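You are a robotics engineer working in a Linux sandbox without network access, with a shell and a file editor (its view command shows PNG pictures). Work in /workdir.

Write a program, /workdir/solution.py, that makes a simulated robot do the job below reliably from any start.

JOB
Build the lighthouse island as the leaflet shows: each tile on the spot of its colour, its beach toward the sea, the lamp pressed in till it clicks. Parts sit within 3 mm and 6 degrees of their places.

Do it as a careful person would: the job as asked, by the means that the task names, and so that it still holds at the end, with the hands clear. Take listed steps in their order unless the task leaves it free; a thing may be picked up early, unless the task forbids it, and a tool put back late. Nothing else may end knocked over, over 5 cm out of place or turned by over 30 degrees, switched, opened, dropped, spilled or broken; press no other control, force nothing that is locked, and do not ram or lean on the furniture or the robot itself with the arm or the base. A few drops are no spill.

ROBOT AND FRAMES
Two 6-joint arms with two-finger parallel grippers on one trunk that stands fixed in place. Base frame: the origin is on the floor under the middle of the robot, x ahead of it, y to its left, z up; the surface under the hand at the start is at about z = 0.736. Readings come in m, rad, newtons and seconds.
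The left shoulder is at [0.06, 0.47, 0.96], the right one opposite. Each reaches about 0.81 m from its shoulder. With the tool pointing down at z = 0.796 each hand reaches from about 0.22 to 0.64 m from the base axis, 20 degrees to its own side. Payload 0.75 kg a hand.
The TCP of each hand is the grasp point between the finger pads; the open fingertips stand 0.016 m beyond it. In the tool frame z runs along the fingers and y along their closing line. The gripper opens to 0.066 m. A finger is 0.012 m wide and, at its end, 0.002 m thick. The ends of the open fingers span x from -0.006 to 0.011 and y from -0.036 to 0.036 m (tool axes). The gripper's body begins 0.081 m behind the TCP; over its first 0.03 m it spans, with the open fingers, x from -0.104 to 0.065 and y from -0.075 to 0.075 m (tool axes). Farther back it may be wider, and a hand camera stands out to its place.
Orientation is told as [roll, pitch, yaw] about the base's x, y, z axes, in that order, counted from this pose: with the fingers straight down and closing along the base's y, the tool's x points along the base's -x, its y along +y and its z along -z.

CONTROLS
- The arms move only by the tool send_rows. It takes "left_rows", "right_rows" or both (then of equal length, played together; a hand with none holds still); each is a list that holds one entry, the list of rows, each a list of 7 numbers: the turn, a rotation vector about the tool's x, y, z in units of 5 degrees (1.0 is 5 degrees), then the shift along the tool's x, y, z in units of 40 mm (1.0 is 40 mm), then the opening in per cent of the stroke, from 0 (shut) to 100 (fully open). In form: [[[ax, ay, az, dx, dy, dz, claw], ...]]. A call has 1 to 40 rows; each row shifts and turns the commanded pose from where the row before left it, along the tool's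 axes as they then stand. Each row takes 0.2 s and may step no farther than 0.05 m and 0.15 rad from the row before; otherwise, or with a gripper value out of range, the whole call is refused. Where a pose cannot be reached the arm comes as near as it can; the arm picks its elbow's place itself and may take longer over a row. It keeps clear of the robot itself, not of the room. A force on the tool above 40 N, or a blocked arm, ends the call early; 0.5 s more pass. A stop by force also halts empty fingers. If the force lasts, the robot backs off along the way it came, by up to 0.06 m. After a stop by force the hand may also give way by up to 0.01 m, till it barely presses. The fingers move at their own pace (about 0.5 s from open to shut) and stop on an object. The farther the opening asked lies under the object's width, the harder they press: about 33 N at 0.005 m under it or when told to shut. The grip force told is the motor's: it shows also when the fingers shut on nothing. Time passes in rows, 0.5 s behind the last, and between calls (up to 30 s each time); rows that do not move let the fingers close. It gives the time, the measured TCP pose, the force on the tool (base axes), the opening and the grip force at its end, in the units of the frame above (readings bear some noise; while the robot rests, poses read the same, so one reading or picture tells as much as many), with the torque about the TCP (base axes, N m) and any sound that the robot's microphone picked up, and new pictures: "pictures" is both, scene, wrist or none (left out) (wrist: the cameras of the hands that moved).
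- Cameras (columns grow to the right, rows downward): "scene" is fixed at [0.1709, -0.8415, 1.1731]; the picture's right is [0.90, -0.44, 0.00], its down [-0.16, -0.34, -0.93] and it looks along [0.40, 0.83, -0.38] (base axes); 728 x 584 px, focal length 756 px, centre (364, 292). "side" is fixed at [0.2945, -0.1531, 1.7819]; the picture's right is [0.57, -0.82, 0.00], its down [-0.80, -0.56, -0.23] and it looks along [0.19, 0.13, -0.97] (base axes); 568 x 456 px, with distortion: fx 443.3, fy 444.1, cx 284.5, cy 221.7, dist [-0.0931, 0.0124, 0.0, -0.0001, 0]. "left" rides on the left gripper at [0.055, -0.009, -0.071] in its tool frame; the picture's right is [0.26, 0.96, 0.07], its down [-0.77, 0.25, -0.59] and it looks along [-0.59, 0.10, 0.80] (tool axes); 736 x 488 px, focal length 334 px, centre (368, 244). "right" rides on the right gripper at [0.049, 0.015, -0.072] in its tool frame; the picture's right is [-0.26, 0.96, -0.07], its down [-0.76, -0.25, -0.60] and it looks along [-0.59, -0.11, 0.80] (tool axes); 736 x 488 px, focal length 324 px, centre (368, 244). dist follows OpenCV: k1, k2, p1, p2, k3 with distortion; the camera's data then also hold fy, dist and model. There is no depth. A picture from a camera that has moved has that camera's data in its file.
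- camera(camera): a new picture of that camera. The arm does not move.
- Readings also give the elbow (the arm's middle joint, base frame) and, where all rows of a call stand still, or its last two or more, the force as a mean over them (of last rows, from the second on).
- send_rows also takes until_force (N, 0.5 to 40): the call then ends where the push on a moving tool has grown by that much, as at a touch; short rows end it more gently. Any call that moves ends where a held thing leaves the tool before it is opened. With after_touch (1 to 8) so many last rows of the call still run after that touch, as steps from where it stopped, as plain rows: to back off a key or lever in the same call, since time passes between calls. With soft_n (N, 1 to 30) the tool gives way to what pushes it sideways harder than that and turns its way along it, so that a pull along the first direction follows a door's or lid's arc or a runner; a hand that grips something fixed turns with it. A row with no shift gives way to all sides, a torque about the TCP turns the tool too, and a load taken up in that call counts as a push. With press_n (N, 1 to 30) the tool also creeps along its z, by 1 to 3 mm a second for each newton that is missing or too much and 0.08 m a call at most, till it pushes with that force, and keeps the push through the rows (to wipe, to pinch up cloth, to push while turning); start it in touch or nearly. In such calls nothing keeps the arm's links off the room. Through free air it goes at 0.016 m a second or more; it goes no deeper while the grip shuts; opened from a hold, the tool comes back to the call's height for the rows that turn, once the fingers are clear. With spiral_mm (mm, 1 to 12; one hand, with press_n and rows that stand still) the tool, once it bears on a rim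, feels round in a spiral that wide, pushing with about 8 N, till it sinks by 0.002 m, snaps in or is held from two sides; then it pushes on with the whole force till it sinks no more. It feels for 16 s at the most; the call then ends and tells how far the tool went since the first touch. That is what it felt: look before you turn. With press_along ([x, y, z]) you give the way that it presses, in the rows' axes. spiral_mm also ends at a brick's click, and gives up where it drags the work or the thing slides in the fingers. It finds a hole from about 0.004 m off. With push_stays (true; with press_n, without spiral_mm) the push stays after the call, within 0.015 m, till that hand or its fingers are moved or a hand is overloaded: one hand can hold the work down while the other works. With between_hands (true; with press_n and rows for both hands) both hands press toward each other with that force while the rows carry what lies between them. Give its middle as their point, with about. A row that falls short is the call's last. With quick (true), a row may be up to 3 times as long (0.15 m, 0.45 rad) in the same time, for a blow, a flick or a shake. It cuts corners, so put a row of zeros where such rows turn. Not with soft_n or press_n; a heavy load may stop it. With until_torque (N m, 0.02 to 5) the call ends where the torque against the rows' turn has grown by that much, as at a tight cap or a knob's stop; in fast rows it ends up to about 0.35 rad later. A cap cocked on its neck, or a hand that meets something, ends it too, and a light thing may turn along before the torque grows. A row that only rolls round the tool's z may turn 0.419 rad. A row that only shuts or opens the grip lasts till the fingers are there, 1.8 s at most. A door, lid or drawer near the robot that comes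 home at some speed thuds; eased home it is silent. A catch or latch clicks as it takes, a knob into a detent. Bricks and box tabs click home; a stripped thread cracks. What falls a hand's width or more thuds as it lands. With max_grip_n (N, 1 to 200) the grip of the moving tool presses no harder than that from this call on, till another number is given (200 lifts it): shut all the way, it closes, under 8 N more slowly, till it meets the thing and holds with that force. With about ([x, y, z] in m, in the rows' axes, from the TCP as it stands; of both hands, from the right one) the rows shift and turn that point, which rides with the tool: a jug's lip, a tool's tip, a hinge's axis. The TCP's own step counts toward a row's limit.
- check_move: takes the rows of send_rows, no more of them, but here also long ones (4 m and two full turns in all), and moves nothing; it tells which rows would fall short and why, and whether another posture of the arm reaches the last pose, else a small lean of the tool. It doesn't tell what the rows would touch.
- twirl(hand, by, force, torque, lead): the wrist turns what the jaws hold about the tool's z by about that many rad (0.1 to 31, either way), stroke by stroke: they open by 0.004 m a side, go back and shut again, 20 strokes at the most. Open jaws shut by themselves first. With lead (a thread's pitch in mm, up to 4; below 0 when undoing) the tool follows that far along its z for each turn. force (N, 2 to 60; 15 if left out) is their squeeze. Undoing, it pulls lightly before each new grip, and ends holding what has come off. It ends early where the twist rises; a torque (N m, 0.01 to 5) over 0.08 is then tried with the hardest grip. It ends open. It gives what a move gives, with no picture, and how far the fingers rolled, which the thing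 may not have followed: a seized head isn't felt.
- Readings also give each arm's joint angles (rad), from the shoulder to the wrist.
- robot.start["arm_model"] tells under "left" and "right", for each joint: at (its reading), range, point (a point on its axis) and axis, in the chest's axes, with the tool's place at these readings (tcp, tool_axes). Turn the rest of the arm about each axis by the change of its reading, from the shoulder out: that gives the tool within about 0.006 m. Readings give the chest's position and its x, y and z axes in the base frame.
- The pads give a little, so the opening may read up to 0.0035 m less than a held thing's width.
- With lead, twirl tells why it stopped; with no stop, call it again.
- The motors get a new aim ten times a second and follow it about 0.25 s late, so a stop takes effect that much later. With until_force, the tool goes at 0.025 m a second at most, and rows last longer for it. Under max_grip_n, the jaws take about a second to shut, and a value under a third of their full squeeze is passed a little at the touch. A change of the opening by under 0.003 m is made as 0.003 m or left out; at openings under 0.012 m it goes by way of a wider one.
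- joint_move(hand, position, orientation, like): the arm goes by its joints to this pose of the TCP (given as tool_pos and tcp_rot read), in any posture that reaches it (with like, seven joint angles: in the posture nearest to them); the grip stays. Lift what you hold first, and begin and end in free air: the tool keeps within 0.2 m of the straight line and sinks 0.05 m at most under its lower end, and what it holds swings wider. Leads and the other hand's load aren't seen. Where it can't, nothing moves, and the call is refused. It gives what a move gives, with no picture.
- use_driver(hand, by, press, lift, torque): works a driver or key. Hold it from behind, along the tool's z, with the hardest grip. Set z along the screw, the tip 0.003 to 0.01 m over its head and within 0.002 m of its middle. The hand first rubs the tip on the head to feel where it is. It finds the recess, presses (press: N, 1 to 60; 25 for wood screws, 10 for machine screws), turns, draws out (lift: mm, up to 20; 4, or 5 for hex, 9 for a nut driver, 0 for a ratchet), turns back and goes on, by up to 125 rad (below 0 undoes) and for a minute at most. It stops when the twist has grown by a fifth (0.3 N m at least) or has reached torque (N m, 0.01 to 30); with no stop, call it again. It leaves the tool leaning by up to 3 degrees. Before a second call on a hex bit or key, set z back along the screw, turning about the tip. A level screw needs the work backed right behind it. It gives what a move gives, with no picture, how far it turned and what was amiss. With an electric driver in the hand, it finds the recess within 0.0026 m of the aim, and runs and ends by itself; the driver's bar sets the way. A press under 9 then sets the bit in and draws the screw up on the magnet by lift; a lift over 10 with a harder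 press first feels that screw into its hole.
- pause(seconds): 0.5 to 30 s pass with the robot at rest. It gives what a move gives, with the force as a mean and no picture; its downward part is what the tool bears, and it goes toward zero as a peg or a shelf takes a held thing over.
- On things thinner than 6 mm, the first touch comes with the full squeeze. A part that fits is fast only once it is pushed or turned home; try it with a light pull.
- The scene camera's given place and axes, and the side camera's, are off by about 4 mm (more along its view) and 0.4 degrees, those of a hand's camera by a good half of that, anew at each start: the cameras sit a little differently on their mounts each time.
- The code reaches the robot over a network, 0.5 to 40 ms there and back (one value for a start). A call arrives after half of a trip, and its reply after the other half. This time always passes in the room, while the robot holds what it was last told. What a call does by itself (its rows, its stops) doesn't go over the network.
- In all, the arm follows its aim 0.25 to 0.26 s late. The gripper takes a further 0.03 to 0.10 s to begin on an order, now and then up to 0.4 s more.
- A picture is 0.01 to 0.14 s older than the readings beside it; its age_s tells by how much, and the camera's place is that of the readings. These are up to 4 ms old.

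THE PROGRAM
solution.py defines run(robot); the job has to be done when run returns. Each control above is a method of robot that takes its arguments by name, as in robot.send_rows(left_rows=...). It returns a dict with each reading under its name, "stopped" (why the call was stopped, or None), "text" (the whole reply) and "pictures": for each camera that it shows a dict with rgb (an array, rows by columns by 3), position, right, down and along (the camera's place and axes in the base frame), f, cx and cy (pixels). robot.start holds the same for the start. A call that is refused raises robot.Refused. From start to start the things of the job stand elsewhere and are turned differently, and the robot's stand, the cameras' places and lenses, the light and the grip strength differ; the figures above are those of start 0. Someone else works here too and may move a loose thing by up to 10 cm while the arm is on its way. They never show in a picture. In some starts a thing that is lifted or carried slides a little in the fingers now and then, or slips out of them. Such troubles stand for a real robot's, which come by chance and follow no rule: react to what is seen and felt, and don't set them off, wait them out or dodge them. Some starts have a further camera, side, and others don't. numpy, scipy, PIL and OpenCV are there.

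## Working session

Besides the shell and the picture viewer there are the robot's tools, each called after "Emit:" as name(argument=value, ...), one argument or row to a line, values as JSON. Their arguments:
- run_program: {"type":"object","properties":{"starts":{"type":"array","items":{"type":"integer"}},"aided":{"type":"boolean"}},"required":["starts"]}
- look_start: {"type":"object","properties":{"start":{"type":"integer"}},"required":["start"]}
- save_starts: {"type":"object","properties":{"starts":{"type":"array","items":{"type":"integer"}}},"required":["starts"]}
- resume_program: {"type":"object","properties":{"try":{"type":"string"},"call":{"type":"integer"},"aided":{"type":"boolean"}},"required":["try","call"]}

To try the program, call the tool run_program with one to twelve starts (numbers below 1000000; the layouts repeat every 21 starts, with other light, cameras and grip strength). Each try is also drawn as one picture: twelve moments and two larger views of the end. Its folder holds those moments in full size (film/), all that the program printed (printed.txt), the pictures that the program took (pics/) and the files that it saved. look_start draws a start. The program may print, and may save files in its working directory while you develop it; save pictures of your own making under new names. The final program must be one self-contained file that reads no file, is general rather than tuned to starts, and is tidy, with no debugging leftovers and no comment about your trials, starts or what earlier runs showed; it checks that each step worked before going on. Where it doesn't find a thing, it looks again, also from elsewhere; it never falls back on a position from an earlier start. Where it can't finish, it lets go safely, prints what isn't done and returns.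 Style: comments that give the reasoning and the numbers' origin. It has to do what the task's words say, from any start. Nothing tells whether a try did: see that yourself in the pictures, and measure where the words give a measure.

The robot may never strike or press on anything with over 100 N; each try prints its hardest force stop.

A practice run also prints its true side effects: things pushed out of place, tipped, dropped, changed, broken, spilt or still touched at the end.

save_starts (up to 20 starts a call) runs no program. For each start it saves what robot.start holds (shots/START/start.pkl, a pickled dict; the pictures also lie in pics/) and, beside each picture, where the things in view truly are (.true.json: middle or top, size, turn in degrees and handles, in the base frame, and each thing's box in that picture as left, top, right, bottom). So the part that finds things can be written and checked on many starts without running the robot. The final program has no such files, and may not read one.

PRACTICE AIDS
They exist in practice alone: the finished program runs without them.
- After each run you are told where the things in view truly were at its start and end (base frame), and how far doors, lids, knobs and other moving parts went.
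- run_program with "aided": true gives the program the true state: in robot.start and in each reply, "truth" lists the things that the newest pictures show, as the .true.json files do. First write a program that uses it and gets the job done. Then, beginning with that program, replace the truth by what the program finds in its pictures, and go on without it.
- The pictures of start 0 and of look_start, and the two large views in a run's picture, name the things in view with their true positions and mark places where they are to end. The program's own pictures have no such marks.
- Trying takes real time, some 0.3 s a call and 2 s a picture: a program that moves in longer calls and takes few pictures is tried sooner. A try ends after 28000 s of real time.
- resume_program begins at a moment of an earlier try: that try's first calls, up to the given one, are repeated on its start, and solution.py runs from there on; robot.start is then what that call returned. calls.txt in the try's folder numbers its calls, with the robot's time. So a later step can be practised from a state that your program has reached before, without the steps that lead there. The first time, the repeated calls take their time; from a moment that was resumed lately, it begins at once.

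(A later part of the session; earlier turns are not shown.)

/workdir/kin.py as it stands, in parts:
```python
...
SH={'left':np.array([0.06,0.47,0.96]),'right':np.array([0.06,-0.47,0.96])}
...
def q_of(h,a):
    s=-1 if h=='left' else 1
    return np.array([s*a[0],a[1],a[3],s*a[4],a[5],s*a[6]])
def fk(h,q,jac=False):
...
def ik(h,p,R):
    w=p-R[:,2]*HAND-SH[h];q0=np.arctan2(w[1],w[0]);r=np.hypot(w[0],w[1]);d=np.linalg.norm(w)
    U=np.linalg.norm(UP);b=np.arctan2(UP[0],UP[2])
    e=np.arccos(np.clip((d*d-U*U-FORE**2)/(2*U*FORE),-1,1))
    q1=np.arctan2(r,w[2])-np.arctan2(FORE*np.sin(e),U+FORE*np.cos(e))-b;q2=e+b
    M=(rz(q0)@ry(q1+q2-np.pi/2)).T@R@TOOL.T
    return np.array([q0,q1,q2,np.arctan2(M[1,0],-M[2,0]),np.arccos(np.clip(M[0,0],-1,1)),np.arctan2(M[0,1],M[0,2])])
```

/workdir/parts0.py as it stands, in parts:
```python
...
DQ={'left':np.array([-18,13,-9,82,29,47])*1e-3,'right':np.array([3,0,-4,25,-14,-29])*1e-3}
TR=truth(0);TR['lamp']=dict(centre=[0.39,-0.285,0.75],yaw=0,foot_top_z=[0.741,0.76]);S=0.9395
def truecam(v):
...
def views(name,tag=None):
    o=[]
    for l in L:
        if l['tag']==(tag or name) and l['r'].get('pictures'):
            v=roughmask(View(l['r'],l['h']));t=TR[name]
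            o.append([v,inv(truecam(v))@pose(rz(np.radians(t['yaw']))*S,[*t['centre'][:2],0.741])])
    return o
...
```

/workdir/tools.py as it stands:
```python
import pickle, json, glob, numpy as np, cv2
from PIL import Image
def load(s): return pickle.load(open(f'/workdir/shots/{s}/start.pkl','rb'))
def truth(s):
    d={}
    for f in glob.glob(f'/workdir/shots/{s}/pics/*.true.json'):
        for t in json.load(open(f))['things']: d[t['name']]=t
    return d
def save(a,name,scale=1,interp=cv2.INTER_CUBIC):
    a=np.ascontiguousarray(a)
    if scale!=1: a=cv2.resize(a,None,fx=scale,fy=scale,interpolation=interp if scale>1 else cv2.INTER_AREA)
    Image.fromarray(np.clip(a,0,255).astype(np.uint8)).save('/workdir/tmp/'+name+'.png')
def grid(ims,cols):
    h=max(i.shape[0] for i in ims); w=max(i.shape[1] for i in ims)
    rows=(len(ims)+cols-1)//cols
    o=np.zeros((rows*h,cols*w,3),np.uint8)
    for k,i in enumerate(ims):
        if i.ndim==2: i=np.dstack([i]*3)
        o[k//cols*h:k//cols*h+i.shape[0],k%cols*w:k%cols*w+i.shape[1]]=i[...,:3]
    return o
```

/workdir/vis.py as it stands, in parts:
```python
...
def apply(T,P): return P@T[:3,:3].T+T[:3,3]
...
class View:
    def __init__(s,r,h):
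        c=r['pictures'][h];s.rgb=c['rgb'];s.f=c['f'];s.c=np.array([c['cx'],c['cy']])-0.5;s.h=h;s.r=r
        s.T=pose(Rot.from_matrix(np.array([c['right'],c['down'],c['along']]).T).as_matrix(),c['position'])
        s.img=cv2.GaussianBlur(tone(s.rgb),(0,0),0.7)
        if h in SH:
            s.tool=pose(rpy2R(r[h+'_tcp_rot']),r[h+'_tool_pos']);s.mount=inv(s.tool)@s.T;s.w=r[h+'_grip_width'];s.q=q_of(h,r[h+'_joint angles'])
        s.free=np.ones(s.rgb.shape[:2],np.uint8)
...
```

```bash
cd /workdir && export OMP_NUM_THREADS=1 && cat > maps.py <<'E'
from ba import *
import sys
ims=[]
for s in range(20):
    d=load(s);t=truth(s);z=t['sea board']['foot_top_z'][0]+0.015
    k=480/1.3;X,Y=np.mgrid[0.85:0.1:-1/k,0.65:-0.65:-1/k];P=np.dstack([X,Y,np.full(X.shape,z)]);out=np.zeros(P.shape,np.uint8)
    for c in ('right','left','scene','side'):
        if c not in d['pictures']: continue
        v=View(d,c);C=apply(inv(v.T),P);pc=d['pictures'][c]
        if pc.get('dist') is not None:
            r2=((C[...,:2]/C[...,2:])**2).sum(2);C[...,:2]*=(1+pc['dist'][0]*r2+pc['dist'][1]*r2*r2)[...,None]
        u=v.px(C).astype('f4');a=cv2.remap(v.rgb,u,None,cv2.INTER_LINEAR);ok=a.max(2)>(50 if c=='side' else 0);out[ok]=a[ok]
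    f=lambda p:(int((0.65-p[1])*k),int((0.85-p[0])*k))
    for h in SH: cv2.circle(out,f(SH[h]),int(0.6*k),(0,255,0),1)
    for n,o in t.items(): cv2.circle(out,f(o['centre']),2,(255,0,255),-1)
    cv2.putText(out,str(s),(5,20),0,.7,(255,0,0),2);ims.append(out)
save(grid(ims,4),'a')
E
python maps.py
```

```text
(no output)
```

View /workdir/tmp/a.png

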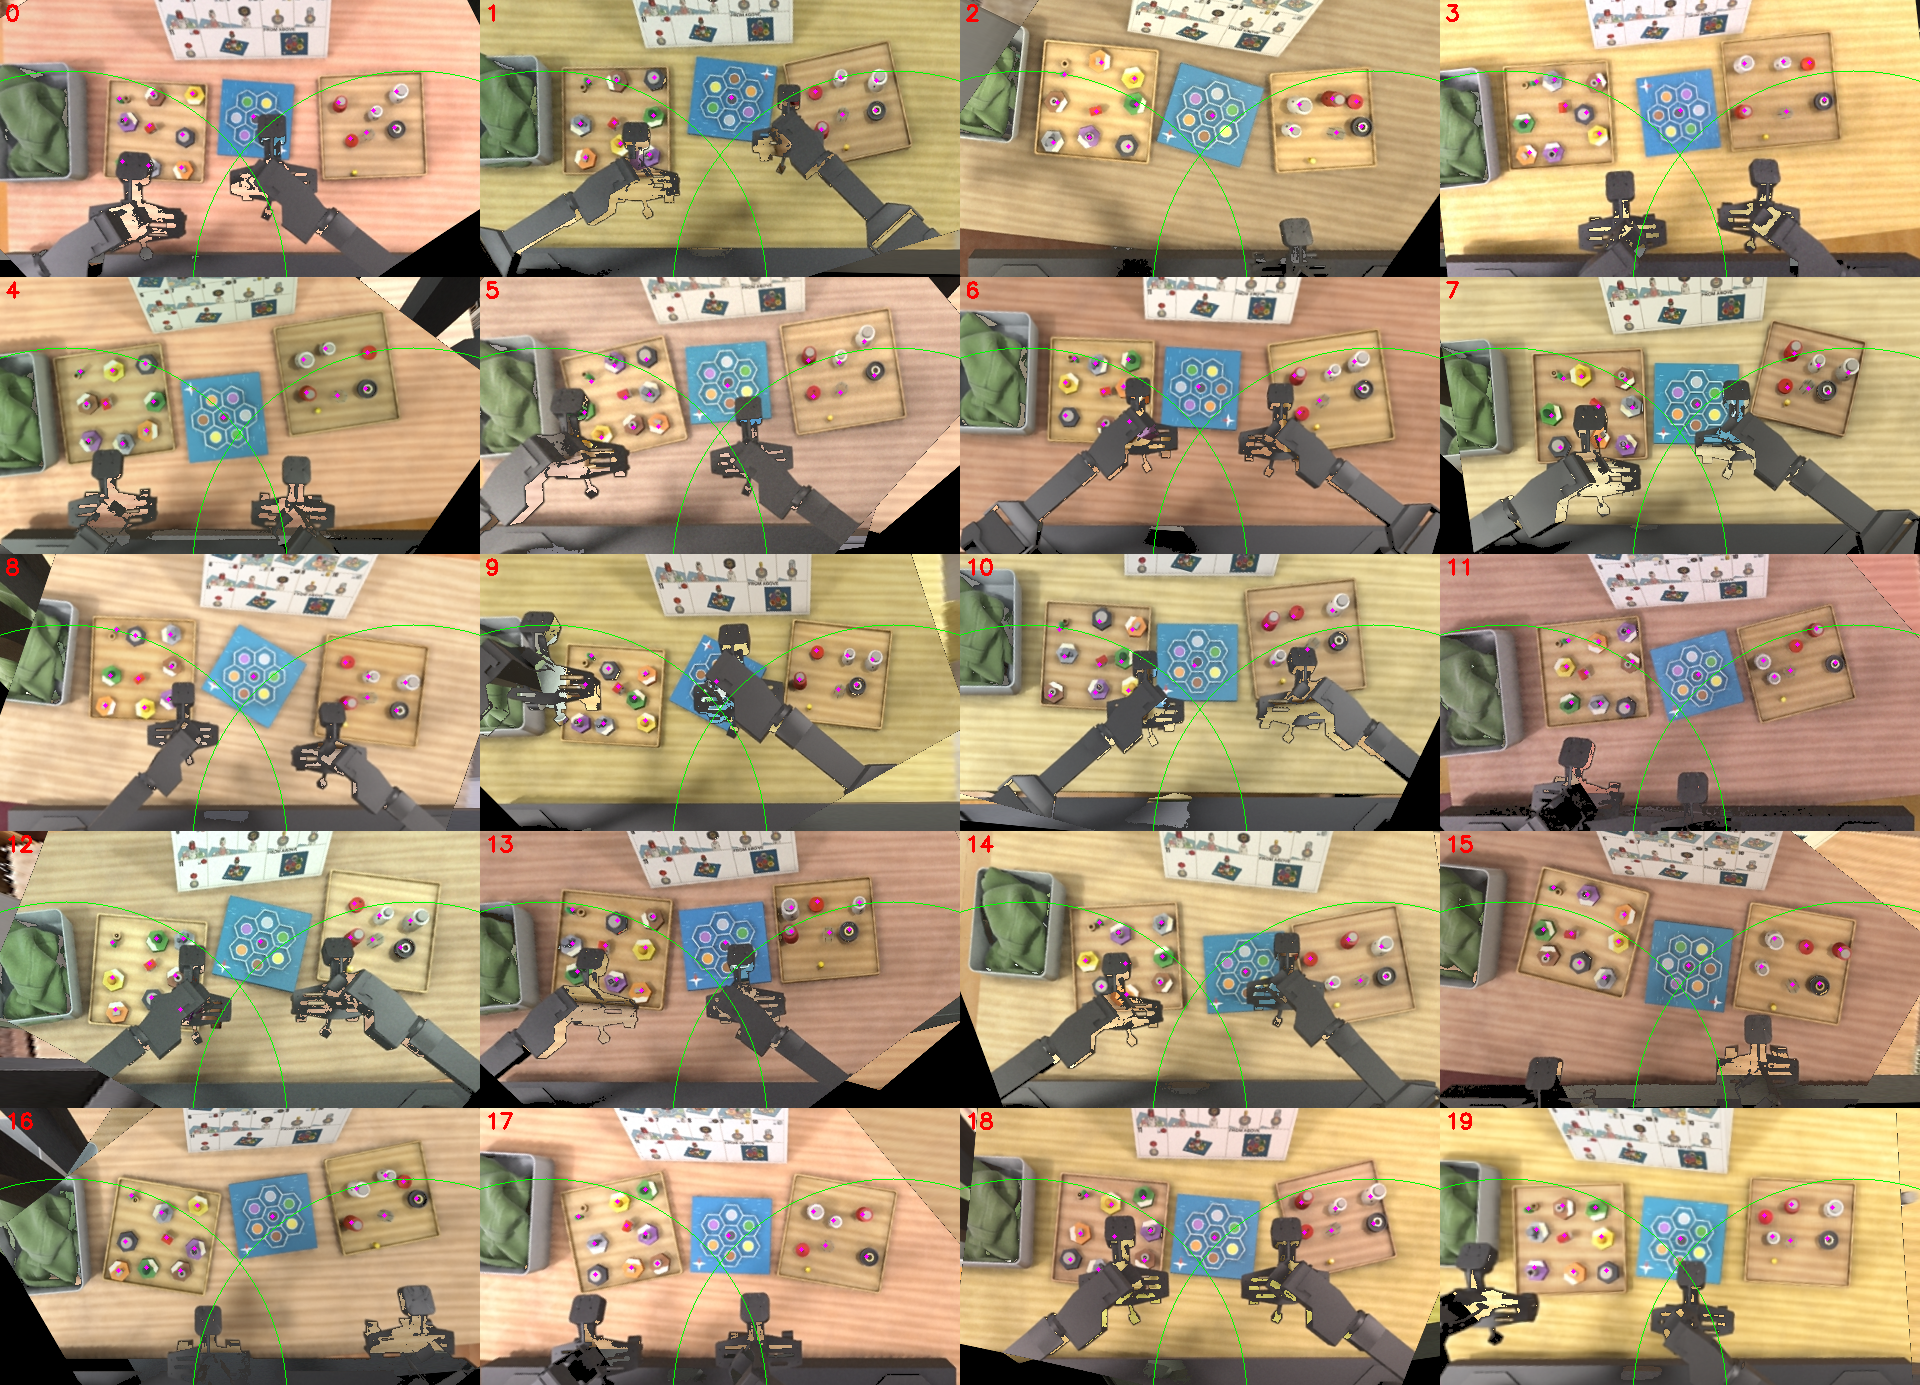

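```bash
cd /workdir && export OMP_NUM_THREADS=1 && df -h . | tail -1 && du -sh runs && python -c "
from ba import *
L=pickle.load(open('runs/003_start0/log.pkl','rb'))
for j in range(6):
    g=[l for l in L if l['tag']=='j%d'%j]
    e=np.array([l['qc'][j]-l['q'][j] for l in g]);t=np.array([l['tau'][j] for l in g])
    p=np.polyfit(e,t,1);print(j,p,np.std(t-np.polyval(p,e)),'inv',1/np.polyfit(t,e,1)[0])
    if j in(2,4): print((e*1e3).round(0));print(t.round(2))
# leads against reach
A=[]
for run in ('004','005','006'):
  L=pickle.load(open(f'runs/{run}_start0/log.pkl','rb'))
  for a,l in zip(L,L[1:]):
    h=l['h']
    if a['h']!=h or 'dir' not in l: continue
    q=q_of(h,l['r'][h+'_joint angles']);q0=q_of(h,a['r'][h+'_joint angles'])
    if q[4]<0.2: continue
    A.append((h=='left',*(-fk(h,q,True)[2][2]),*(l['dir']*(abs(q-q0)>.03)),*(ik(h,l['p'],l['R'])-q)*1e3))
A=np.array(A)
for left in (1,0):
  for j in range(6):
    for d in (1,-1):
        m=(A[:,0]==left)&(A[:,7+j]==d);x=A[m,1+j];y=A[m,13+j]
        p=np.polyfit(x,y,1) if j in(1,2,4) else [0,np.median(y)];print(left,j,d,m.sum(),'arm %.2f..%.2f'%(x.min(),x.max()),np.round(p,1),'med %.1f sd %.1f'%(np.median(y),1.48*np.median(abs(y-np.polyval(p,x)))))
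"
python -c "
from parts0 import *
vs=[views('field tile')[1][0],views('lamp')[1][0],views('harbour beacon')[0][0],views('forest tile')[2][0]]
save(grid([v.rgb for v in vs],2),'a',1.3)"
```

```text
/dev/vda        252G  2.1G   80G   3% /
395M	runs
0 [-28.88   0.03] 0.2203845562871736 inv -188.6658857495488
1 [-40.35  -0.52] 0.46989207932536736 inv -57.74956318262898
2 [-234.61   -0.11] 1.1696363060121504 inv -465.18192080025574
[ -1.   3.  -2.  -5.  -1.  -2.  -2.  -5.  -1.   2.  -2.  -6. -10.  -8.  -5.  -9. -13. -13. -12. -11.  -6.  -8. -10.  -4.  -3.  -5.  -4.  -1.  -3.  -3.   1.   5.   3.   6.   3.   5.   2.  -1.  -1.
   3.]
[ 0.79 -1.49 -0.43 -0.48 -1.02 -1.18 -1.1  -0.2  -1.28 -0.85  1.81  2.32  1.29  2.84  2.78  1.64  2.13  1.98  2.5   2.69  2.43  0.96  2.69  2.8   2.8   1.53  2.49  2.9  -0.13  2.72 -0.66 -1.09 -1.52
 -1.08 -1.41 -0.82 -0.98 -0.93 -1.35 -0.86]
3 [-13.02  -0.01] 0.08711623430829037 inv -41.71246984905909
4 [-82.96   0.31] 0.377816658130647 inv -121.45560832769817
[  0.   0.   3.   3.   2.   2.   5.   5.   7.   8.   4.  -2.  -8.  -6. -10. -11. -10.  -8.  -9.  -8.  -6.  -9.  -9. -11. -14. -18.  -4.  -8.  -5.  -8.  -4.  -1.   3.   7.   0.   4.   8.   2.   6.
  -1.]
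[ 0.04  0.66  0.73  0.73  0.69  0.59 -0.25 -0.14 -0.4  -0.28  0.11  0.96  1.12 -0.02  1.19  1.27  0.71  1.14  1.04  1.07  0.16  1.22  0.96  1.38  1.57  1.95 -0.26  1.14 -0.02  1.43  0.41  0.56  0.02
 -0.65  0.32 -0.58 -0.41  0.03 -0.63  0.62]
5 [-3.14 -0.01] 0.022362237392213085 inv -9.564899993209696
1 0 1 23 arm 0.00..0.00 [0.  2.8] med 2.8 sd 1.3
1 0 -1 13 arm 0.00..0.00 [ 0.  -1.8] med -1.8 sd 2.2
1 1 1 40 arm 0.41..0.64 [-69.4  34.4] med -3.3 sd 5.7
1 1 -1 18 arm 0.27..0.55 [-989.8  357.1] med -35.7 sd 113.4
1 2 1 26 arm 0.23..0.37 [555.9 -39.7] med 9.4 sd 178.3
1 2 -1 31 arm 0.23..0.36 [ 958.6 -255.9] med -9.5 sd 43.1
1 3 1 3 arm -0.04..-0.00 [ 0. -1.] med -1.0 sd 0.0
1 3 -1 1 arm -0.03..-0.03 [   0. -152.] med -152.0 sd 0.0
1 4 1 32 arm -0.01..0.08 [361.1 -31.9] med -3.7 sd 39.1
1 4 -1 41 arm -0.00..0.11 [-13.9 -14.1] med -16.2 sd 5.5
1 5 1 29 arm -0.00..0.00 [0.  7.6] med 7.6 sd 3.3
1 5 -1 31 arm -0.00..0.00 [ 0.  -3.4] med -3.4 sd 5.0
0 0 1 26 arm -0.00..-0.00 [0.  1.9] med 1.9 sd 7.5
0 0 -1 11 arm -0.00..-0.00 [ 0.  -3.1] med -3.1 sd 8.1
0 1 1 39 arm 0.38..0.64 [-737.1  364.2] med 29.7 sd 75.0
0 1 -1 24 arm 0.27..0.63 [-1276.2   505.5] med -9.0 sd 170.9
0 2 1 31 arm 0.26..0.37 [1750.  -470.3] med -10.3 sd 115.3
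0 2 -1 24 arm 0.21..0.34 [3031.8 -859.6] med -33.7 sd 120.3
0 3 1 4 arm -0.00..0.02 [0.  2.5] med 2.5 sd 7.2
0 3 -1 13 arm -0.10..0.02 [ 0.  13.2] med 13.2 sd 15.1
0 4 1 32 arm -0.04..0.04 [-1223.1   -24.1] med 8.9 sd 70.2
0 4 -1 43 arm -0.03..0.11 [889.4 -65.5] med 0.4 sd 49.5
0 5 1 36 arm -0.00..0.00 [0.  1.4] med 1.4 sd 7.3
0 5 -1 28 arm -0.00..0.00 [ 0.  -5.9] med -5.9 sd 5.6
```

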